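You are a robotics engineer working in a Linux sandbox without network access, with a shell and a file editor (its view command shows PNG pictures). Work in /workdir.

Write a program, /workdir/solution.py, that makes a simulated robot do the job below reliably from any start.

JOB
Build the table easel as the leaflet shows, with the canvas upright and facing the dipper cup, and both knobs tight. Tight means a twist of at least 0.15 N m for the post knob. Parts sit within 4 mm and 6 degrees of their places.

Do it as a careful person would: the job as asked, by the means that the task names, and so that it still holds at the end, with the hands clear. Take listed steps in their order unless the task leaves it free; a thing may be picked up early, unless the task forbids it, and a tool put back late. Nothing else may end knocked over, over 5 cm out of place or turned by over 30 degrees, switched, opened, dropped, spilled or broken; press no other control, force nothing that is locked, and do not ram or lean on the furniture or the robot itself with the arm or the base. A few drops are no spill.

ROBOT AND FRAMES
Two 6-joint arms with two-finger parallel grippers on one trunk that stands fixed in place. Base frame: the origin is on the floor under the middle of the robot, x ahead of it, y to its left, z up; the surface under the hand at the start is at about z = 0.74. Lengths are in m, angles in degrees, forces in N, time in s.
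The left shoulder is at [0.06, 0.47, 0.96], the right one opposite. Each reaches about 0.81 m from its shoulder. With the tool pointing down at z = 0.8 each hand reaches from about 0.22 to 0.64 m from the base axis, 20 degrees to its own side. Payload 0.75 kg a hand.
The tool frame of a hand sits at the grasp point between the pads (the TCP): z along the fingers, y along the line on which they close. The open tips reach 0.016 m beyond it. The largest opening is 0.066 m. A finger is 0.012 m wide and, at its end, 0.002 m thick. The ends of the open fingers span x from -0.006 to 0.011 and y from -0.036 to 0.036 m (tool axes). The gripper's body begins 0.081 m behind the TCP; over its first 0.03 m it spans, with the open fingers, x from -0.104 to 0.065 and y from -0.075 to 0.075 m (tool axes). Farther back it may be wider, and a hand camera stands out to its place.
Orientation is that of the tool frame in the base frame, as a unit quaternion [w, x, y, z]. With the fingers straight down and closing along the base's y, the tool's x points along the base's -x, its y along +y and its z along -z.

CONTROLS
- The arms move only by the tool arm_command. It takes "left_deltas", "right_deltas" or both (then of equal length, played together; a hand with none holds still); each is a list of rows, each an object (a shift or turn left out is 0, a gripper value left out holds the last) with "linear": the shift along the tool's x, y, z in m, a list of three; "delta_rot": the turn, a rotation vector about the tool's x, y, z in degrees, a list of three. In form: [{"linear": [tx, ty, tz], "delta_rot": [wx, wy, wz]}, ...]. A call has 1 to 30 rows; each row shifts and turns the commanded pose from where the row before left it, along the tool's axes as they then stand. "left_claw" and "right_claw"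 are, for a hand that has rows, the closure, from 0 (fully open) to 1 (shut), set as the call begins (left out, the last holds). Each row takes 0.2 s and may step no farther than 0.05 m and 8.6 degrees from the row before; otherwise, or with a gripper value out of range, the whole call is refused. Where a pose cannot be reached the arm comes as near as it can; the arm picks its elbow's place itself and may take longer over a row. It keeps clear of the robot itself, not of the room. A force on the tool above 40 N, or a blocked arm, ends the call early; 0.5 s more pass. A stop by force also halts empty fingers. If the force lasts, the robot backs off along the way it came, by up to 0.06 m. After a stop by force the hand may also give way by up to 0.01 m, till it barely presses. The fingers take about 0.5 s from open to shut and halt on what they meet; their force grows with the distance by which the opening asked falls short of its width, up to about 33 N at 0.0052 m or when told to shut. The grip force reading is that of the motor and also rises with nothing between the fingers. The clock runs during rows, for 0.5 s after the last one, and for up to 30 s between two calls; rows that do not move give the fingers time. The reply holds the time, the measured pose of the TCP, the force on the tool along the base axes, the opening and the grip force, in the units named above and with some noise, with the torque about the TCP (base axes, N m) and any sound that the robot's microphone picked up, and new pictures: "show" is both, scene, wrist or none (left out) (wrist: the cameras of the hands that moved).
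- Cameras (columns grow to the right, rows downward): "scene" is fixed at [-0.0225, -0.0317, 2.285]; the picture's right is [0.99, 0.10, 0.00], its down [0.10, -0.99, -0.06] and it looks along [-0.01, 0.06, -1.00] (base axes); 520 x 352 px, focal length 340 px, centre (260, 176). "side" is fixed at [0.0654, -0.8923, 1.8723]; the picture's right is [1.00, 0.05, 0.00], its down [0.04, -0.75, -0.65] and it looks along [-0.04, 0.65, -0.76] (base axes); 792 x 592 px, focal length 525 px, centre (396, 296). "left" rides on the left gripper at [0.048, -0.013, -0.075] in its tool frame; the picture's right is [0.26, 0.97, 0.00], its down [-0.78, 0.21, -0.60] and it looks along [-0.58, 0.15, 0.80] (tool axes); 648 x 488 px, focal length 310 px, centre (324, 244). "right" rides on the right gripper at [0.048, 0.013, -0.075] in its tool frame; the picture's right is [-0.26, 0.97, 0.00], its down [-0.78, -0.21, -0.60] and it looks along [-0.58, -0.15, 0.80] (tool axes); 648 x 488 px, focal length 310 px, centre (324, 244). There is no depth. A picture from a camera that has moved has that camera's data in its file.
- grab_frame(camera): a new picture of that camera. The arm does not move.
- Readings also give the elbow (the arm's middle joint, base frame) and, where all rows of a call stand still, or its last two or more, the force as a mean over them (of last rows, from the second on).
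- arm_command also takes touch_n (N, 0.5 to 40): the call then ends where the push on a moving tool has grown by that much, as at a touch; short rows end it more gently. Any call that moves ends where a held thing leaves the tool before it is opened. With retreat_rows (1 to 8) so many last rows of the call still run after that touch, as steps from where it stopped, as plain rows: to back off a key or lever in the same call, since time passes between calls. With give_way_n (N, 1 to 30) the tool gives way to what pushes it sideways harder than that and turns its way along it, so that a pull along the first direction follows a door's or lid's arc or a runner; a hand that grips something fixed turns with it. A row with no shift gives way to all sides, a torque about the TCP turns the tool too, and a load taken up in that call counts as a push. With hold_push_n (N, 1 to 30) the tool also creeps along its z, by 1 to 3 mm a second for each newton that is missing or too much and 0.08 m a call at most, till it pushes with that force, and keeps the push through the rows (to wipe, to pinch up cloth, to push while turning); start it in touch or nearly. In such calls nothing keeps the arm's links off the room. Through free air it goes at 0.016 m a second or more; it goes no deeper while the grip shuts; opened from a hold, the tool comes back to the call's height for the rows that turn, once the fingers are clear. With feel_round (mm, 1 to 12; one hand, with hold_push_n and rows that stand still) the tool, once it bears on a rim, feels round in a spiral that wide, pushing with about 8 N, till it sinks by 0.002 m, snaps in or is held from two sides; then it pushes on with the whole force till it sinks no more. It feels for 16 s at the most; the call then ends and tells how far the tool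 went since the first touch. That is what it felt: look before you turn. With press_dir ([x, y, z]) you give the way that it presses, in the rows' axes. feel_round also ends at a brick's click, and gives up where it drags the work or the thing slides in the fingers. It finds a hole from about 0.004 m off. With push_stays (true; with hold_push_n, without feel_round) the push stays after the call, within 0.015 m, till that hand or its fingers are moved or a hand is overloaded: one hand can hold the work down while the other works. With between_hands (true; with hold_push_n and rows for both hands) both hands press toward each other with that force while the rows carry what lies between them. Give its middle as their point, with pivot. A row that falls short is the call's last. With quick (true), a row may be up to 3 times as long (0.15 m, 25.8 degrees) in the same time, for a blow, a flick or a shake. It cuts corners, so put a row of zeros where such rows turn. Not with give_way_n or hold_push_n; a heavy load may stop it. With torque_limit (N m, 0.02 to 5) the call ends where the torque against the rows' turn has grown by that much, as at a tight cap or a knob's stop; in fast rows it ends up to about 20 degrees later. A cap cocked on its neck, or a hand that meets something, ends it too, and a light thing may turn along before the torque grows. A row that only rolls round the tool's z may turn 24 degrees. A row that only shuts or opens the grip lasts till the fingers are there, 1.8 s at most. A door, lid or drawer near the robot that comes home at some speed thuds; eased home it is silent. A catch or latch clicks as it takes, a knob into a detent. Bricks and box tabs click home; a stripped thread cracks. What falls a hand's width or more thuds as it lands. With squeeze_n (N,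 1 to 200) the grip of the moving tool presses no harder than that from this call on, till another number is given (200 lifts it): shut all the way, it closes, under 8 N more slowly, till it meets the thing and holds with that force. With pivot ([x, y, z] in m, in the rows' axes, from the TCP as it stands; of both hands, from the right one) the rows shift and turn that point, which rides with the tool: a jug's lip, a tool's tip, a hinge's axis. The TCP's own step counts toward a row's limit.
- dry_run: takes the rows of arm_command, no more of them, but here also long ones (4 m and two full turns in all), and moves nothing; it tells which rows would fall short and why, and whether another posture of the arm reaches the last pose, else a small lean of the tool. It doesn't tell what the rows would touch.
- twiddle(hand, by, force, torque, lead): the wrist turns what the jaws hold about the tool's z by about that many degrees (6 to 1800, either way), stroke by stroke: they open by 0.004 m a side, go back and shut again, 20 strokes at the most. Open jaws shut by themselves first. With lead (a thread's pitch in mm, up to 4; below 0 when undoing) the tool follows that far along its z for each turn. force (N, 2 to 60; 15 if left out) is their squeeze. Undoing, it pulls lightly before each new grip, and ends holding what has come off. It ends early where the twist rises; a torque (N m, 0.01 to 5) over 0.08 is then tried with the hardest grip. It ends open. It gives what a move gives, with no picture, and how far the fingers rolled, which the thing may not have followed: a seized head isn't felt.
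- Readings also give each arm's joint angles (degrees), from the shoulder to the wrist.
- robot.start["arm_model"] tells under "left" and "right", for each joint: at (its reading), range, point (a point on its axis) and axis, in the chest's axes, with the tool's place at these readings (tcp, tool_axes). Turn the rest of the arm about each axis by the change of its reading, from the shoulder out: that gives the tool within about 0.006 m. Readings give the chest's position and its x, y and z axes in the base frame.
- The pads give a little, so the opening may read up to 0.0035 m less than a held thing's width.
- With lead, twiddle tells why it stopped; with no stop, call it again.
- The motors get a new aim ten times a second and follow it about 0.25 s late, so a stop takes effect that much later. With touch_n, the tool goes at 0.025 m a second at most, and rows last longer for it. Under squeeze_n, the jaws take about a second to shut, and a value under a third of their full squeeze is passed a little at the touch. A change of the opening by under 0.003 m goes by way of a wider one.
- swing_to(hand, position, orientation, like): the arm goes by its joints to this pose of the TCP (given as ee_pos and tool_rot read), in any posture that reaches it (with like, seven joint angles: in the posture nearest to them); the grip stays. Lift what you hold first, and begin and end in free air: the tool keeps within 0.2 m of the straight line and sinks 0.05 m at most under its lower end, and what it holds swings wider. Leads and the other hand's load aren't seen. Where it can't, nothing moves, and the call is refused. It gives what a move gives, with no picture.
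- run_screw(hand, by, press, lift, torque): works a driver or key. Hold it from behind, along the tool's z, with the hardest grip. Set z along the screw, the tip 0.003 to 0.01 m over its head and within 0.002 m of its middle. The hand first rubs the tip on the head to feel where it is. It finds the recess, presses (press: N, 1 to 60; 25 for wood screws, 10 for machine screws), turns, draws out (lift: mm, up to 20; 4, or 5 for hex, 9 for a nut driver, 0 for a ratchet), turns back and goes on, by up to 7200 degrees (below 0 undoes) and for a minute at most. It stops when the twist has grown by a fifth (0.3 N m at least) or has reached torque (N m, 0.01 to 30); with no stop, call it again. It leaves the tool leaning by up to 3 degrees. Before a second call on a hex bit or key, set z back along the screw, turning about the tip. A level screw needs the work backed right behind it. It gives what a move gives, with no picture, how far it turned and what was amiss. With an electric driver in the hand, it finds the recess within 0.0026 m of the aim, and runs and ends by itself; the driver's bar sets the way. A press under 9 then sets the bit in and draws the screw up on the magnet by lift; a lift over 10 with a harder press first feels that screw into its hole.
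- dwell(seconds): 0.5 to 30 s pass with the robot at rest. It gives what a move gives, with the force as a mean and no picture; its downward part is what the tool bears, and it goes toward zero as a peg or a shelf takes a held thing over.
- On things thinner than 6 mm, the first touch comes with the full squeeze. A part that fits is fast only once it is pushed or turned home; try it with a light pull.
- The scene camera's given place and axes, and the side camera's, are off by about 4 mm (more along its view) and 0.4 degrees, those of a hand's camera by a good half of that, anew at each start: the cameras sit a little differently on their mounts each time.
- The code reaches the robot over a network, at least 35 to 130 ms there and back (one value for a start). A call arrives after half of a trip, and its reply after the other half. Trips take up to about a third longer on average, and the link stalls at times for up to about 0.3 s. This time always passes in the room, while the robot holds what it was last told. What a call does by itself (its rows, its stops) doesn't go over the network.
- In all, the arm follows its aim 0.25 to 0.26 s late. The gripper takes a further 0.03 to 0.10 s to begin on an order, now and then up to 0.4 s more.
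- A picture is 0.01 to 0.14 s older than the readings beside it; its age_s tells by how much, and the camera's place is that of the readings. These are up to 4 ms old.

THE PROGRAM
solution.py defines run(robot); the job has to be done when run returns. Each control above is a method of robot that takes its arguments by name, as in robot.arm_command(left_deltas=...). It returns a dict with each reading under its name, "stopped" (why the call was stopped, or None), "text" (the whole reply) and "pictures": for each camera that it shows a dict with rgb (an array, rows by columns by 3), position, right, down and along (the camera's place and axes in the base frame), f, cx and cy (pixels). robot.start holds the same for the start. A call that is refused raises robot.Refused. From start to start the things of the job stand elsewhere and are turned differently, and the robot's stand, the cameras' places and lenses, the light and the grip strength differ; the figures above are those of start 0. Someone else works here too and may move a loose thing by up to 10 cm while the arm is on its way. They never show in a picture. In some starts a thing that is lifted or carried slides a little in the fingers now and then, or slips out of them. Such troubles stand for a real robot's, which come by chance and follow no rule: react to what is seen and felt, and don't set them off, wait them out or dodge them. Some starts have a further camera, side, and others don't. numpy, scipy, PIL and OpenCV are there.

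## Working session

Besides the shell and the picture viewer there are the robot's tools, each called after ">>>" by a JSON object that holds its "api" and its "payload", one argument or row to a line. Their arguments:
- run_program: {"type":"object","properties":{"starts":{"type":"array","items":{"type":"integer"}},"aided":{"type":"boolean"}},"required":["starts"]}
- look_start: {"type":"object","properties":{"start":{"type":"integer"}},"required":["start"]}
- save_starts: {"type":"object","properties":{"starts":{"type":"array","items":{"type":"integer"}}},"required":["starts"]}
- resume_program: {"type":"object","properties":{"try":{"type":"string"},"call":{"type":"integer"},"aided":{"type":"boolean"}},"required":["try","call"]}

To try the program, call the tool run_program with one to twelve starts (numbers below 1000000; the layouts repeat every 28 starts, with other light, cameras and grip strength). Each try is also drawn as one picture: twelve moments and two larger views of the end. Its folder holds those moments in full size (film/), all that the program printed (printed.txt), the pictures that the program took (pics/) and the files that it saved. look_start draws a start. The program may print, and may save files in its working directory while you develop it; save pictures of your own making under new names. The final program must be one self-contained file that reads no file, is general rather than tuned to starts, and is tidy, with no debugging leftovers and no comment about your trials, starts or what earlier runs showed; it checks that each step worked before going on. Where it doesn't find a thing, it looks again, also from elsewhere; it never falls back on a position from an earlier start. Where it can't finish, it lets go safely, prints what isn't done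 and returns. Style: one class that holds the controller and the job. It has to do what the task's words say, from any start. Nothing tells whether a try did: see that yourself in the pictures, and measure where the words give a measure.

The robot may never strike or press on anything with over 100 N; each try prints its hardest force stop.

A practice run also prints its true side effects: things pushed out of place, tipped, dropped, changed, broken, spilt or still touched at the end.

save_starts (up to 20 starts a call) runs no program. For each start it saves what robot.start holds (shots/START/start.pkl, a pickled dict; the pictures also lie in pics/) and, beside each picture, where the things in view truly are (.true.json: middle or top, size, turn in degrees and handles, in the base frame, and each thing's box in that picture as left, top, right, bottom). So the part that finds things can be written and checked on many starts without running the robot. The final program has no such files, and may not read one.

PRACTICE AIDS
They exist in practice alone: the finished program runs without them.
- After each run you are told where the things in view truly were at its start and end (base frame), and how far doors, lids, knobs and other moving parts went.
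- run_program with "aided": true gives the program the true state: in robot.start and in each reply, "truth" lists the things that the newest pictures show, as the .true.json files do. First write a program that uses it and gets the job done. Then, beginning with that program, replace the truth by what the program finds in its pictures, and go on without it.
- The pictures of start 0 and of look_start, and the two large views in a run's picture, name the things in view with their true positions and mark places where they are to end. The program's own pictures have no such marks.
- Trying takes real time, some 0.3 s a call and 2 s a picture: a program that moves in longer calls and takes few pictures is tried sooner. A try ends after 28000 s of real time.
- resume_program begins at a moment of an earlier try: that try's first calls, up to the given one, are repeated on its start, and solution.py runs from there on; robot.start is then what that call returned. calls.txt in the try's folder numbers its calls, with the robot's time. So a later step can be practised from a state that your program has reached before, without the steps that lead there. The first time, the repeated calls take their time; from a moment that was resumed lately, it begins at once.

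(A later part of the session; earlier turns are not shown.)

```bash
cd /workdir && cat src/g_handle.py src/i_job.py src/z_main.py
```

```text
    # ------------------------------------------------------------ taking and leaving

    def reach(self, move):
        """Brings the hand to the thing as planned, after a look from close by."""
        arm, thing = move.arm, move.thing
        if not self.other(arm).load:
            self.swing(self.other(arm), PARKED)
        self.set_jaws(arm, move.opening)
        self.swing(arm, self.solve(arm, way_out(thing.pose @ move.grip, LIFT), move.bend))
        self.locate(thing, self.look(arm))
        goal = shift(0, 0, -move.sink) @ thing.pose @ move.grip
        self.glide(arm, way_out(goal, LIFT))
        self.glide(arm, shift(0, 0, 6) @ goal, 6)
        self.settle(arm, goal, tolerance=1)

    def take(self, move):
        arm, thing = move.arm, move.thing
        self.reach(move)
        arm.move, move.origin = move, thing.pose
        self.set_jaws(arm, 0)
        if not -3.5 < arm.opening + 1 - move.width < (3.5 if move.final else 9):
            self.release(move, LIFT)
            raise LookupError(f"the fingers missed the {thing.kind}", thing)
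        arm.load, arm.hold = thing, inv(move.grip)

    def release(self, move, rise):
        """Eases off if the hand presses, opens the fingers and takes the hand away."""
        arm, move.arm.load = move.arm, None
        if arm.push > TOUCH:
            self.glide(arm, self.tool(arm, (arm.joints + arm.target) / 2))
        self.set_jaws(arm, move.opening)
        self.glide(arm, way_out(self.tool(arm, arm.target), rise), 8)

    def lift(self, arm):
        self.glide(arm, shift(0, 0, LIFT) @ self.tool(arm, arm.target), 5)

    def put_down(self, move, spot):
        """Carries the thing to a spot and leaves it there as it stood when it was taken."""
        arm, thing, goal = move.arm, move.thing, spot @ inv(move.arm.hold)
        self.swing(arm, self.solve(arm, shift(0, 0, LIFT) @ goal))
        if thing.kind not in LOOSE:
            self.settle(arm, shift(0, 0, 22) @ goal, arm.hold[None, :3, 3])
        self.feel_down(arm, goal, (15, 9, 5, 2, 0))
        thing.pose = spot
        self.release(move, LIFT)
        self.locate(thing, self.look(arm))

    def relay(self, move):
        self.take(move)
        self.lift(move.arm)
        self.put_down(move, move.goal)

    def set_upright(self, part):
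        give, take = self.plan_handover(part)
        self.take(give)
        self.lift(give.arm)
        self.swing(give.arm, self.solve(give.arm, give.goal @ give.grip))
        self.take(take)
        take.origin = take.goal
        self.release(give, LIFT)
        self.swing(give.arm, PARKED)
        self.put_down(take, take.goal)

    def draw_out(self, bar):
        """Hooks a bar that cannot be gripped where it lies by one of its holes, draws it toward the
        middle of the table and finds it again."""
        pull = shift(np.copysign(50, 430 - bar.pose[X, 3]), 0, 0)
        options = self.options(bar, [pull @ bar.pose], LIFT, HOOKS[bar.kind], self.things)
        move = self.best_move(bar, options, bar.pose, self.things)
        if move is None:
            raise RuntimeError(f"the {bar.kind} cannot be reached")
        self.reach(move)
        arm = move.arm
        self.feel_down(arm, self.tool(arm, arm.target), (-5, -7, -9, -11))
        self.glide(arm, pull @ self.tool(arm, arm.target), 3)
        self.release(move, LIFT)
        self.seek(bar)

    def drag(self, move):
        """Slides the foot along its path and looks where it has got to."""
        arm = move.arm
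        self.take(move)
        tools = move.path @ move.grip
        for some in np.array_split(tools[1:], len(tools) // 6 + 1):
            self.follow(arm, np.vstack([self.line(arm, a, b, 8) for a, b in
                                        zip([self.tool(arm, arm.target), *some], some)]))
        self.foot.pose = on_table(*self.foot.pose[:2, 3], heading(self.foot.pose))
        self.release(move, LIFT)
        self.view_foot(arm)

    def view_foot(self, arm):
        corners = apply(self.foot.pose, grid((-100, 100), (-70, 70), PLATE + 1))
        self.go_and_see(arm, corners, (280, 320), (55, 70, 85))
        views = self.look(arm)
        self.locate(self.foot, views)
        self.learn_from_easel(views)

    def see_load(self, arm, views):
        """Finds how the load lies between the pads, where it can slide and swing but not askew.
        Gives how firmly they hold it."""
        load, pad = arm.load, self.tool(arm) @ shift(*PAD)
        ideal = self.tool(arm) @ inv(arm.move.grip)
        slid = untwist(inv(pad) @ load.pose @ inv(ideal) @ pad) * (1, 0, 1, 0, 1, 0)
        load.pose = pad @ twist(slid) @ inv(pad) @ ideal
        firm = BETWEEN_PADS @ carried_over(inv(load.pose) @ pad)
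        before = load.pose
        fit(views, [(load, firm)], self.things, (6, 4, 3, 2))
        if load.support < 0.8:
            unmoved = load.support + 0.08, load.pose
            load.pose, slides = before, grid(span(10, 1), 0, span(10, 1), 0, span(14, 1), 0)
            load.pose = hunt(views, [load], pad, slides, self.things) @ before
            fit(views, [(load, firm)], self.things, (6, 4, 3, 2))
            _, load.pose = max(unmoved, (load.support, load.pose), key=first)
        return firm

    def mounted(self, *kinds):
        return [step.part for step in self.steps
                if step.part and (step.kind in kinds or not kinds)]

    def measure(self, watchers):
        """Finds how the load lies in the first watcher's hand and how the easel stands, as that
        hand sees them. False if the easel does not show where it should."""
        arm, views = watchers[0], self.look(*watchers)
        for count in range(1, len(views) + 1):
            easel_shows = self.fit_easel(views, (arm.load, self.see_load(arm, views[:count])))
        arm.hold = inv(self.tool(arm)) @ arm.load.pose
        return easel_shows

    def fit_easel(self, views, *others):
        """Finds the foot, the mounted parts and the other things, as the first camera sees them.
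        False if the easel does not show where it should."""
        easel, sideways = [self.foot, *self.mounted()], grid(span(6, .5), span(6, .5), 0, 0, 0, 0)
        before = on_table(*self.foot.pose[:2, 3], heading(self.foot.pose))
        self.set_easel(before)
        self.set_easel(hunt(views[:1], easel, views[0].pose, sideways, self.things) @ self.foot.pose)
        for view in views[1:]:
            error = hunt([view], easel + [thing for thing, _ in others], view.pose, sideways, self.things)
            view.pose = inv(error) @ view.pose
        loose = [(self.foot, ON_SITE)] + [(part, MOUNTED) for part in easel[1:]]
        fit(views, loose + list(others), self.things, view_holds=[STEADY, ADRIFT][:len(views)])
        shows = np.average([p.support for p in easel], weights=[p.shown + 0.1 for p in easel]) > 0.4
        if not shows:
            self.set_easel(before)
        return shows

    def set_easel(self, pose):
        self.foot.pose = pose
        for part in self.mounted():
            part.pose = pose @ part.seat

    # ------------------------------------------------------------ mounting

    def guides(self, step):
        """The things that the part of this step fits into or onto."""
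        if step.kind in ("post", "cup"):
            return [self.foot]
        if step.kind == "canvas":
            return self.mounted("ledge")
        return [post for post in self.mounted("post") if abs(step.seat - post.seat)[0, 3] < 99]

    def on_the_way(self, step, seat, height):
        """The pose of the part at this height over its seat, in line with its guides."""
        pose = shift(0, 0, height) @ seat
        places, offsets = [], []
        for guide in self.guides(step):
            ideal = np.eye(4) if guide is self.foot else guide.seat
            spots = self.fitting_points(step, pose)
            if guide.kind == "post":
                spots = np.array([[*ideal[:2, 3], min(pose[2, 3], STUD_TOP)]])
            places.append(spots)
            offsets.append(apply(inv(self.foot.pose) @ guide.pose @ inv(ideal), spots) - spots)
        places, offsets = np.vstack(places), np.vstack(offsets)
        arms = places[:, 0] - places[:, 0].mean()
        yaw = np.degrees(arms @ offsets[:, 1] / (arms @ arms + 1))
        return self.foot.pose @ shift(*offsets.mean(0)) @ pose @ turn(Z, yaw)

    @staticmethod
    def fitting_points(step, pose):
        """Where the underside of the part meets its guides."""
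        x, y = FITS.get(step.kind, (0, 0))
        return apply(pose @ shift(0, 10 * (step.kind == "ledge"), 0), grid((-x, x), (-y, y), 0))

    def height_over(self, step, seat, part):
        """How high the part's highest fitting point stands over its seat."""
        return self.fitting_points(step, inv(self.foot.pose @ seat) @ part.pose)[:, Z].max()

    def mount(self, step, move):
        """Carries the part over its seat, lowers it home and sees that it stays there.
        False if it finds no way in and has been put back."""
        arm, part = move.arm, move.thing
        seat = step.seat @ turn(Z, 90 * np.round(heading(inv(self.foot.pose) @ move.goal) / 90))

        def tool_at(height):
            return self.on_the_way(step, seat, height) @ inv(arm.hold)

        if step.kind == "knob":
            seat = seat @ turn(Z, STROKE / 2 + SIDE[arm.hand] * self.solve(arm, tool_at(0))[5])
        for _ in range(2):
            self.swing(arm, self.solve(arm, tool_at(step.rise)))
            watchers = self.post_watchers(arm, step, seat, tool_at)
            if self.measure(watchers) and self.insert(step, seat, watchers, tool_at):
                break
            self.glide(arm, tool_at(step.rise))
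            self.swing(arm, self.solve(arm, shift(0, 0, LIFT) @ move.origin @ move.grip))
            self.seek(self.foot)
        else:
            self.put_down(move, move.origin)
            return False
        if step.kind == "knob":
            self.tighten(move, self.on_the_way(step, seat, 3) @ move.grip)
        self.release(move, step.rise)
        self.confirm(step, part, seat, watchers)
        return True

    def post_watchers(self, arm, step, seat, tool_at):
        """Brings the other hand's camera to where it sees the fit from another side, if it can.
        Gives the arms that watch."""
        helper = self.other(arm)
        stroke = self.solve(arm, np.array([tool_at(h) for h in np.linspace(0, step.rise, 5)]))
        if step.kind == "knob":
            stroke = np.vstack([stroke, stroke[1] - grid(0, 0, 0, 0, 0, range(0, 360, 20))])
        mouth = self.fitting_points(step, self.on_the_way(step, seat, step.entry))
        sight = unit(mouth.mean(0) - (tool_at(step.entry) @ CAMERA[arm.hand])[:3, 3])
        watching = self.go_and_see(helper, np.vstack([mouth + (0, 0, 2), mouth + (0, 0, 8)]),
                                   np.array([130, 170, 220, 280]) + norm(mouth[0] - mouth[-1]) / 2,
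                                   (15, 25, 35, 45), sight, self.body(arm, stroke).reshape(-1, 4))
        return [arm, helper][:1 + watching]

    def insert(self, step, seat, watchers, tool_at):
        """Tries the measured place and others round it. False if the part is still in the hand
        and not home; one that slips out here may well have fallen home."""
        arm, asides = watchers[0], sorted(1.2 * grid(span(1, 1), span(1, 1), 0), key=norm)
        with contextlib.suppress(LookupError):
            self.glide(arm, tool_at(step.rise))
            for aside in (shift(*aside) for aside in asides[:1] + asides):
                self.glide(arm, tool_at(step.entry + 7), 6)
                self.measure(watchers)
                self.settle(arm, aside @ tool_at(step.entry + 2), self.fitting_points(step, arm.hold))
                if self.lower(step, seat, watchers, lambda height: aside @ tool_at(height)):
                    return True
        return not arm.load

    def lower(self, step, seat, watchers, tool_at):
        """Lowers the part into its fit, and on as far as it slides. False if it stays caught at the
        mouth."""
        arm, inside = watchers[0], max(step.entry - 7, step.home)

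        def sinks_to(height, pace, play):
            self.glide(arm, tool_at(height), pace)
            for radius in (2.5, 5):
                if step.kind != "knob" and self.height_over(step, seat, arm.load) > height + play:
                    self.rub(arm, tool_at(height), self.fitting_points(step, arm.hold), radius)
            return self.height_over(step, seat, arm.load) <= height + play

        sinks_to(inside, 1.5, 3.8)
        self.measure(watchers)
        if self.height_over(step, seat, arm.load) > inside + 3.8:
            return False
        for height in np.linspace(inside, step.home, int((inside - step.home + 31) / 32) + 1)[1:]:
            if not sinks_to(height, 5, 7):
                break
        return True

    def confirm(self, step, part, seat, watchers):
        """Sees that the part is on its seat, if need be from a second place."""
        step.part, part.seat = part, seat
        for again in (False, True):
            if again:
                self.set_easel(self.foot.pose)
                self.park()
                watchers = watchers[:1]
                self.go_and_see(watchers[0], apply(part.pose, part.shape.points[::9]), (220, 260),
                                (30, 45, 60))
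            views = self.look(*watchers)
            if self.fit_easel(views) and part.support > 0.45:
                return self.learn_from_easel(views)
        step.part = part.seat = None
        raise LookupError(f"the {part.kind} is not on its seat", part)

    # ------------------------------------------------------------ screwing

    def tighten(self, move, goal):
        """Screws the knob down its stud, stroke by stroke, until it resists as a tight one does.
        A stroke that meets resistance long before the thread's end is taken back."""
        arm, total, greatest, firm_strokes = move.arm, 0, 0, 0
        centred = arm.load and norm((arm.hold - inv(move.grip))[:2, 3]) < 2.5
        arm.load = None
        for stroke in range(18):
            if stroke or not centred:
                self.regrip(move, goal)
            turned, greatest = self.wind(arm, brisk=total < FREE_THREAD - 1 and greatest < 0.15)
            if greatest > FIRM and total + turned < FREE_THREAD / 2:
                self.roll(arm, -turned, pace=12)
                continue
            total, firm_strokes = total + turned, firm_strokes + (greatest > FIRM)
            if greatest > TIGHT or firm_strokes > 1:
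                return
        raise RuntimeError("a knob does not become tight")

    def regrip(self, move, goal):
        """Opens, winds the wrist back above the knob and closes on it again."""
        arm = move.arm
        self.set_jaws(arm, 44)
        self.glide(arm, shift(0, 0, 10) @ self.tool(arm, arm.target), 5)
        self.roll(arm, SIDE[arm.hand] * (self.solve(arm, goal) - arm.target)[5])
        self.settle(arm, goal, tolerance=1)
        self.set_jaws(arm, 0)
        if abs(arm.opening + 1 - SCREWING.width) > 3:
            self.release(move, LIFT)
            raise LookupError("the knob is not on its stud", move.thing)

    def wind(self, arm, brisk):
        """One stroke of the wrist: in one go while the thread runs free, else in steps that get
        shorter as the twist grows. Gives the angle turned and the greatest twist."""
        start = arm.target[5]
        greatest = felt = stalled = 0
        if brisk:
            self.roll(arm, STROKE, pace=12, torque_limit=0.1)
        while abs(arm.target[5] - start) < STROKE - 10 and greatest < TIGHT and stalled < 20:
            degrees = np.clip((TIGHT - felt) / 0.01, 3, 18)
            replies = [self.roll(arm, degrees, pace=10)]
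            axis = self.tool(arm)[:3, Z]
            while len(replies) < (3 if -axis @ replies[0][arm.hand + "_wrist_torque"] > 0.1 else 1):
                replies.append(self.robot.dwell(seconds=0.5))
            felt = -axis @ np.mean([reply[arm.hand + "_wrist_torque"] for reply in replies], axis=0)
            stalled = stalled + degrees if greatest > max(felt, 0.12) else 0
            greatest = max(greatest, felt)
        return abs(arm.target[5] - start), greatest

    # ------------------------------------------------------------ the job

    def persist(self, action, tries, failure):
        """Repeats an action until it reports success, finding again whatever goes astray."""
        for _ in range(tries):
            try:
                for part in self.loose_parts():
                    if roll_of(part.pose):
                        self.set_upright(part)
                if action():
                    return
            except LookupError as mishap:
                reason, lost = mishap.args
                print(f"Looking again: {reason}.")
                self.seek(lost)
        raise RuntimeError(failure)

    def prepare(self):
        """One move toward having the foot at its site and each part where it can be mounted from.
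        True if nothing is left to do."""
        path, _ = self.foot_path(self.site)
        if path is None:
            raise RuntimeError("there is no free way for the foot")
        for step in self.steps:
            if not step.prepared or step.kind in LOOSE and self.swept(path, self.candidates(step)[:1]):
                move = self.plan_clearing(step, path)
                if move:
                    self.relay(move)
                step.prepared = True
                if move:
                    return False
        miss = untwist(inv(self.site) @ self.foot.pose)
        if norm(miss[:2]) < 10 and abs(miss[5]) < 4:
            self.site = self.foot.pose
            return True
        move = self.plan_drag(path)
        if move is None:
            raise RuntimeError("the foot cannot be brought within reach of both hands")
        self.drag(move)
        return False

    def advance(self, step):
        """One move for a step of the leaflet. True if the step is done."""
        if not self.mounted():
            self.persist(self.prepare, 25, "the foot could not be brought to its place")
        self.site = on_table(*self.foot.pose[:2, 3], heading(self.foot.pose))
        move = self.plan(step)
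        if move is None and step.kind in HOOKS:
            return self.draw_out(self.candidates(step)[0])
        if move is None:
            raise RuntimeError(f"the {step.kind} cannot be reached")
        if not move.final:
            return self.relay(move)
        self.take(move)
        self.lift(move.arm)
        return self.mount(step, move)

    def build(self):
        self.persist(self.survey, 2, "the cameras could not be calibrated")
        self.choose_site()
        for step in self.steps:
            self.persist(functools.partial(self.advance, step), 8, f"the {step.kind} does not go in")

    def withdraw(self):
        """Leaves what a hand still holds, where it was taken from if the way is open, and parks."""
        troubles = RuntimeError, LookupError, self.robot.Refused
        for arm in self.arms.values():
            with contextlib.suppress(*troubles):
                if arm.load and self.clearance(arm, arm.joints) > 2:
                    self.put_down(arm.move, arm.move.origin)
            with contextlib.suppress(*troubles):
                if arm.shut:
                    self.release(arm.move, LIFT)
        with contextlib.suppress(*troubles):
            self.park()

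    def run(self):
        try:
            self.build()
        except (RuntimeError, LookupError, ValueError, self.robot.Refused) as trouble:
            print(f"Stopped: {trouble}.")
        self.withdraw()
        missing = [step.kind for step in self.steps if not step.part]
        print(f"Not done: {', '.join(missing)}." if missing else "The easel is built.")


def run(robot):
    EaselBuilder(robot).run()
```

```bash
cd /workdir && cat /tmp/ed1.py | head -20; cp -r src /tmp/src_pre_tidy; awk 'length>100 {print FILENAME":"FNR": "$0}' src/*.py; cat mk.py; cat mkx.sh; cat exp/full.py; wc -l tools/devlib.py exp/common.py
```

```text
import re
def sub(f,a,b,n=1):
    s=open(f).read(); assert s.count(a)>=1,(f,a); open(f,'w').write(s.replace(a,b,n))
def between(f,a,b,new):
    s=open(f).read(); i=s.index(a); j=s.index(b,i) if b else len(s); open(f,'w').write(s[:i]+new+s[j:])
src/b_arm.py:84:         load[:bearers] += (np.cross(centre - pivots, (0, 0, -newtons / 1000)) * axes).sum(1)[:bearers]
src/b_arm.py:104:         grid((-6, 11), (-side - 3, side + 3), 16, 0), grid((-20, 26), (-side - 25, side + 25), -45, 0),
src/d_vision.py:7:         (4, 4, 4, 2, 2, 2), (8, 8, .7, .2, .2, 8), (3, 3, 1.5, .4, .4, 1.5), (.4, .4, .5, .4, .4, 1.5),
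src/d_vision.py:35:     hidden = meeting(balls[:, :3], balls[:, 3] + 2).any(0) if len(balls) else np.zeros(len(rays), bool)
src/d_vision.py:57:     outward = np.where(silhouette[:, None], aside * (aside * model.faces).sum(1)[:, None], model.faces)
src/d_vision.py:99:     maps = (strength * np.clip(4 * np.cos(direction - k * np.pi / 6) - 2.6, 0, 1) for k in range(12))
src/d_vision.py:100:     return np.array([cv2.GaussianBlur(cv2.dilate(m.astype(np.uint8), brush), (0, 0), 1) for m in maps])
src/d_xsearch.py:93:     """Poses of a model over a level spot: rolled over, propped up at one end or lying on something."""
src/d_xsearch.py:109:     """The colour at these points of a thing, in proportion to the middling colour of each picture."""
src/d_xsearch.py:116:         colours.append(view.image[at][view.free[at]] / np.median(view.image[view.free][::17], axis=0))
src/e_control.py:31:         *(new_step("knob", x, POST_LINE, WOOD_TOP + 12, STUD_TOP, STUD_TOP + 5, 4.5) for x in POSTS_AT),
src/e_control.py:63:     "ledge": make_grips([(x, 0, 13.5, abs(x) / 2) for x in (0, 5, -5)], TWO_WAYS, span(50, 2), 18, 48),
src/e_control.py:78:     "cup": make_grips([(0, 0, 20, 0)], ALL_WAYS, (-50, -45, 45, 50, 55, 60), 0, 38, shortfalls=(3, 6)),
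src/e_control.py:106:     return Record(arm=option.arm, thing=option.thing, goal=option.pose, cost=option.costs[up, index],
src/e_control.py:107:                   bend=1 - 2 * up, grip=grips.tool[index], sink=grips.sink[index], width=grips.width,
src/e_control.py:117:     """Groups of the poses over a spot on the table in which a thing may be found, the likelier first."""
src/e_control.py:301:                                         orientation=[w, x, y, z], like=np.insert(aim, 2, 0).tolist())
src/f_afind.py:89:         return [PLATFORM, self.table_ends, obstacle((-400, self.front - overhang, -900, 900, 0, 830))]
src/f_afind.py:92:         """The best match for a thing of this kind that lies this way where no known thing stands."""
src/f_afind.py:108:                 fit(best_views(views, thing, scene), [(thing, support_at(pose))], scene, (5, 4, 3, 2))
src/f_afind.py:122:                 painted.append((np.log(colours[:, 2] / colours[:, 0]) > 0.3).sum() / (len(colours) + 20))
src/f_afind.py:133:                 fit(best_views(views, post, self.things), [(post, ON_TABLE)], self.things, (4, 3, 2))
src/f_plan.py:12:         joints = self.solve(arm, np.concatenate([stroke, [(stroke[0] + away) / 2, away]]), 1 - 2 * up)
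src/f_plan.py:21:             tight = np.min([gap.min(0) - grips.berth, gap[-1] - 8, 2 * fingers - 2, palm - 3], axis=0)
src/f_plan.py:24:                 + np.maximum(14 - room[usable], 0) + 10 * np.maximum(3 - np.minimum(tight, room[usable]), 0)
src/f_plan.py:31:                           costs=self.rate(arm, thing, pose, rise, grips, scene, wanted) + grips.cost)
src/f_plan.py:91:         """A move to a free spot on the table: one from which the part can go straight to the seat of
src/f_plan.py:138:         part, places = moves[0].thing, self.random.uniform((280, -200, 840), (520, 200, 1120), (6000, 3))
src/f_plan.py:144:             strokes.append(self.solve(move.arm, np.stack([tools, way_out(tools, LIFT)], 1), move.bend))
src/f_plan.py:150:             room = [gap_to(part, others, pose), gaps_between(bodies[0], bodies[1].reshape(-1, 4)) + 15]
src/f_plan.py:151:             room += [self.clearance(move.arm, own, move.opening, others, self.body(self.other(move.arm), PARKED))
src/f_plan.py:206:         """A move that takes the part for a step out of the foot's way, or to a spot from which it can
src/g_handle.py:136:         self.set_easel(hunt(views[:1], easel, views[0].pose, sideways, self.things) @ self.foot.pose)
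src/g_handle.py:138:             error = hunt([view], easel + [thing for thing, _ in others], view.pose, sideways, self.things)
src/g_handle.py:239:                 self.settle(arm, aside @ tool_at(step.entry + 2), self.fitting_points(step, arm.hold))
src/i_job.py:26:             if not step.prepared or step.kind in LOOSE and self.swept(path, self.candidates(step)[:1]):
src/i_job.py:63:             self.persist(functools.partial(self.advance, step), 8, f"the {step.kind} does not go in")
#!/usr/bin/env python3
"""mk.py [exp.py [run call]] -> solution.py ; without args: the final file"""
import sys,glob,base64,os
os.chdir('/workdir')
parts=sorted(glob.glob('src/*.py')); src=''.join(open(f).read() for f in parts)
open('tools/easel.py','w').write(src+open('tools/devlib.py').read())
if len(sys.argv)>1:
    st=''
    if len(sys.argv)>3: st=base64.b64encode(open(glob.glob('runs/%s*/ck_%s.pkl'%(sys.argv[2],sys.argv[3]))[0],'rb').read()).decode()
    src+=open('tools/devlib.py').read()+open(sys.argv[1]).read()+'\nSTATE=%r\n'%st
compile(src,'solution.py','exec'); open('solution.py','w').write(src)
#!/bin/bash
cd /workdir; f=$1; shift; cat exp/common.py exp/$f.py > /tmp/exp.py; ./mk.py /tmp/exp.py "$@"
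class Dev(Com):
    def main(s): s.run()
  73 tools/devlib.py
  71 exp/common.py
 144 total
```

```bash
cd /workdir && cat tools/devlib.py exp/common.py; cat lg
```

```text
# ================= DEV =================
import pickle, io, time, os, base64, traceback
np.set_printoptions(suppress=True, linewidth=200, precision=2)
KIND={'leaflet':'leaflet','easel foot':'foot','easel post':'post','square collar':'collar','grooved ledge':'ledge','landscape canvas':'canvas','clamp bar':'clamp','head rail':'rail','dipper cup':'cup','post knob':'knob','canvas rest':'rest','post holder':'holder'}
class Proxy:
    def __init__(s,robot,n=0): s.r=robot; s.start=robot.start; s.Refused=robot.Refused; s.n=n; s.log=[]; s.truth=robot.start.get('truth'); s.t=robot.start['time']; s.ctl=None; s.seen={}; s.last=robot.start
    def __getattr__(s,name):
        def call(**k):
            try: d=getattr(s.r,name)(**k)
            except s.Refused as e: print('! REFUSED',s.n,name,e,k.get('like')); raise
            s.n+=1; s.last=d
            if d.get('truth'):
                s.truth=d['truth']
                for t in s.truth: s.seen[t['name'],tuple(np.round(t['centre'],2))]=t
            s.t=d.get('time',s.t)
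            if d.get('stopped'): print('   STOPPED',s.n,name,d['stopped'])
            s.log.append((s.n,name,k,{a:b for a,b in d.items() if a not in('pictures','truth')}))
            return d
        return call
class Pk(pickle.Pickler):
    def persistent_id(s,o):
        for k,v in SHAPES.items():
            if o is v: return k
class Un(pickle.Unpickler):
    def persistent_load(s,k): return SHAPES[k]
def dumps(o):
    f=io.BytesIO(); Pk(f).dump(o); return f.getvalue()
def loads(b): return Un(io.BytesIO(b)).load()
def tpose(t): return shift(*(np.array(t['centre'])*1000-[0,0,t['size'][2]*500]))@turn(Z,t['yaw'])
def draw(view,things,scene,z=1):
    im=cv2.resize(np.clip(view.image[...,::-1],0,255).astype(np.uint8),None,fx=z,fy=z,interpolation=cv2.INTER_CUBIC)
    for t in things:
        for p in (outline(view,t,scene).pixels+.5)*z-.5: cv2.circle(im,(int(p[0]*16),int(p[1]*16)),10+3*z,(0,0,255),-1,cv2.LINE_AA,4)
    return im
class Base(EaselBuilder):
    def __init__(s,robot,state=None):
        s.moves=[]; s.meta=[]
        if state:
            n,d=loads(state); s.__dict__.update(d); s.robot=Proxy(robot,n)
            if 'left_ee_pos' in robot.start: s.read(robot.start)
        else: EaselBuilder.__init__(s,Proxy(robot))
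    def p(s,*a): print('[%d %.0fs]'%(s.robot.n,s.robot.t),*a)
    def state(s): return {k:v for k,v in s.__dict__.items() if k not in('robot','moves','meta','looked')}
    def ck(s,tag=''):
        open('ck_%d.pkl'%s.robot.n,'wb').write(dumps((s.robot.n,s.state()))); s.p('CK',tag,'cpu %.0f'%time.process_time())
    def steer(s,arm,aims,**o):
        q0=arm.joints; a0=arm.aim; r=EaselBuilder.steer(s,arm,aims,**o); s.moves.append((s.robot.n,'steer',arm.hand,q0,a0,np.array(aims),arm.joints,arm.load and arm.load.kind)); return r
    def swing_leg(s,arm,joints):
        q0=arm.joints; a0=arm.aim
        r=EaselBuilder.swing_leg(s,arm,joints)
        s.moves.append((s.robot.n,'swing',arm.hand,q0,a0,arm.aim[None],arm.joints,arm.load and arm.load.kind)); return r
    def make_view(s,arm,picture):
        v=EaselBuilder.make_view(s,arm,picture); v.n=s.robot.n
        s.meta.append(dumps(dict(n=v.n,hand=v.hand,joints=v.joints,pose=v.pose,balls=v.balls,opening=arm.opening,tune=arm.tune,things=[(t.kind,t.pose) for t in s.things if hasattr(t,"kind")],truth=s.robot.last.get('truth'))))
        return v
    def show(s,views,things,tag='',z=1):
        cv2.imwrite('dbg_%03d%s.jpg'%(views[0].n,tag),np.hstack([draw(v,things,s.things,z) for v in views]))
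    def tr(s,*kinds):
        for t in s.robot.truth or []:
            if KIND.get(t['name']) in kinds: print('    truth',t['name'],t['centre'],t['yaw'],t['tilt'],t['foot_top_z'],{k:v for k,v in t.items() if k not in('name','centre','size','yaw','tilt','box','foot_top_z')} or '')
    def get(s,kind): return [t for t in s.things if t.kind==kind]
    def finish(s):
        pickle.dump((s.moves,s.meta,s.robot.log),open('trace.pkl','wb'))
def run(robot):
    import sys; out=sys.stdout; sys.stdout=open('log.txt','w')
    try: run2(robot)
    finally: sys.stdout.close(); sys.stdout=out; print(''.join(l[:110].rstrip()+'\n' for l in open('log.txt') if l.startswith(('Looking','Stopped','Not done','The easel','   STOPPED','Traceback','!'))))
def run2(robot):
    c=Dev(robot,base64.b64decode(STATE) if STATE else None); t=time.time()
    try: c.main()
    except Exception: traceback.print_exc(file=__import__('sys').stdout)
    finally: c.ck('end'); c.finish(); print('real %.0f s cpu %.0f'%(time.time()-t,time.process_time()))
import resource
class Com(Base):
    def err(s,arm,goal,pt=(0,0,0)):
        T=s.tool(arm); return np.r_[(apply(T,np.array([pt]))-apply(goal,np.array([pt])))[0],untwist(T@inv(goal))[3:]]
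    def F(s,arm): return s.robot.last[arm.hand+'_ft_force']
    def look(s,*arms):
        s.looked=EaselBuilder.look(s,*arms); return s.looked
    def vs(s,t):
        T=[tpose(x) for x in s.robot.seen.values() if KIND.get(x['name'])==t.kind]
        if not T: return ''
        P=min(T,key=lambda P:norm(P[:3,3]-t.pose[:3,3])); p=t.shape.period
        return 'err %.0f/%.0f'%(norm((P-t.pose)[:3,3]),abs((heading(inv(P)@t.pose)+p/2)%p-p/2))
    def find(s,kind,lying,*a):
        t=EaselBuilder.find(s,kind,lying,*a); s.p('find',kind,t.pose[:3,3].round(0),'%.0f m %.2f s %.2f/%.0f'%(heading(t.pose),t.merit,t.support,t.shown),s.vs(t),'' if is_level(lying) else 'roll %.0f pitch %.0f'%(roll_of(lying),np.degrees(np.arcsin(t.pose[2,0])))); return t
    def add(s,t,views):
        EaselBuilder.add(s,t,views)
        if t.kind=='holder': s.p('posts',['%.2f'%p.support for p in s.get('post')])
    def seek(s,lost):
        s.ck('seek '+lost.kind); s.p('  at',lost.pose[:3,3].round(0))
        try: EaselBuilder.seek(s,lost)
        finally: s.tr(lost.kind)
    def calibrate(s):
        r=EaselBuilder.calibrate(s); s.p('calib',len(r),'med %.1f max %.1f'%(np.median(r),r.max()),r[-2:].round(1)); return r
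    def locate(s,t,views):
        T=t.pose
        try: EaselBuilder.locate(s,t,views)
        finally: s.p('  locate',t.kind,untwist(inv(T)@t.pose)[[0,1,2,5]].round(1),'sup %.2f/%.0f'%(t.support,t.shown),s.vs(t)); s.show(views,[t])
    def take(s,m):
        s.p('take',m.thing.kind,m.arm.hand,'cost %.0f tilt %.0f'%(m.cost,np.degrees(np.arcsin(-m.grip[2,0]))),m.thing.pose[:3,3].round(0),'final' if m.final else m.goal[:2,3]); EaselBuilder.take(s,m); s.p('  grip %.1f'%m.arm.opening,s.robot.last[m.arm.hand+'_grasp_force'],s.err(m.arm,m.thing.pose@m.grip).round(1))
    def fit_easel(s,views,*others):
        F=s.foot.pose; r=EaselBuilder.fit_easel(s,views,*others); others=[o[0] for o in others]; L=[s.foot,*s.mounted()]
        f=lambda T:' '.join('%.1f'%x for x in untwist(T))
        s.p('  foot' if r else '  NOFOOT',f(inv(F)@s.foot.pose),'|',' '.join('%s %.2f/%.0f'%(x.kind,x.support,x.shown) for x in (L[:3]+L[3:][-1:]+others)),'' if others or len(L)<2 else 'SEAT '+f(inv(s.foot.pose@L[-1].seat)@L[-1].pose)); s.show(views,L+list(others)); return r
    def measure(s,watchers):
        arm=watchers[0]; H=arm.hold; r=EaselBuilder.measure(s,watchers); s.p('  hold',untwist(inv(H)@arm.hold).round(1),len(watchers)); return r
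    def lower(s,step,seat,watchers,tool_at):
        s.said=None; r=EaselBuilder.lower(s,step,seat,watchers,tool_at); s.p('  LOWER',step.kind,r); return r
    def height_over(s,step,seat,part):
        h=EaselBuilder.height_over(s,step,seat,part); arm=[a for a in s.arms.values() if a.load is part][0]
        if s.said!=s.robot.n:
            o=s.fitting_points(step,part.pose)-s.fitting_points(step,s.on_the_way(step,seat,h)); s.said=s.robot.n
            s.p('  h %.1f'%h,o[::3][:1+(step.kind in('ledge','clamp','rail','canvas'))].ravel().round(1),s.F(arm))
        return h
    def rub(s,arm,goal,points,radius):
        s.p('  RUB',radius); EaselBuilder.rub(s,arm,goal,points,radius)
    def settle(s,arm,goal,points=((0,0,0),),tolerance=.7):
        n=s.robot.n; EaselBuilder.settle(s,arm,goal,points,tolerance); s.p('  settled in',s.robot.n-n,(apply(s.tool(arm),np.array(points))-apply(goal,np.array(points))).ravel().round(1))
    def wind(s,arm,brisk):
        n=s.robot.n; r=EaselBuilder.wind(s,arm,brisk); s.p('  wind %.0f %.2f'%r,'%.1f'%arm.opening,s.robot.n-n,'tz %.2f'%(-s.tool(arm)[:3,2]@s.robot.last[arm.hand+'_wrist_torque'])); return r
    def follow(s,arm,path,**o):
        r=EaselBuilder.follow(s,arm,path,**o)
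        if arm.load is s.foot and s.foot: s.p('  drag lag',s.err(arm,s.tool(arm,arm.target)).round(1),s.F(arm))
        return r
    def plan_handover(s,part):
        g,k=EaselBuilder.plan_handover(s,part); s.p('HANDOVER',g.arm.hand,'%.0f %.0f'%(g.cost,k.cost),untwist(g.goal).round(0),k.goal[:2,3]); return g,k
    def prepare(s):
        s.ck('prepare'); return EaselBuilder.prepare(s)
    def advance(s,step):
        s.ck('step %s rss %d'%(step.kind,resource.getrusage(0).ru_maxrss/1024)); return EaselBuilder.advance(s,step)
    def choose_site(s):
        s.ck('surveyed'); EaselBuilder.choose_site(s); s.p('site',s.site[:2,3],heading(s.site),'front',s.front)
    def withdraw(s):
        if __import__('sys').exc_info()[0] is None: s.ck('withdraw')
        EaselBuilder.withdraw(s)
    def build(s):
        try:
            if not s.sightings: s.persist(s.survey,2,'calib')
            if s.site is None: s.choose_site()
            for step in s.steps:
                if not step.part: s.persist(functools.partial(s.advance,step),8,step.kind)
        except Exception: print('TB',traceback.format_exc()[:600],traceback.format_exc()[-600:]); raise
#!/bin/bash
# lg RUN START [from-call] [to-call]
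awk -v a=${3:-0} -v b=${4:-99999} '{ if (match($0,/^\[[0-9]+ [0-9]+s\]/)) {n=substr($1,2)+0; ok=1} else ok=($0 ~ /STOPPED|Looking|Stopped|Not done|built|truth |Error|Refused|^real/) ; if (ok && n>=a && n<=b) print substr($0,1,200)}' $(ls runs/$1_start$2/log.txt 2>/dev/null || echo runs/$1_start$2/printed.txt)
```

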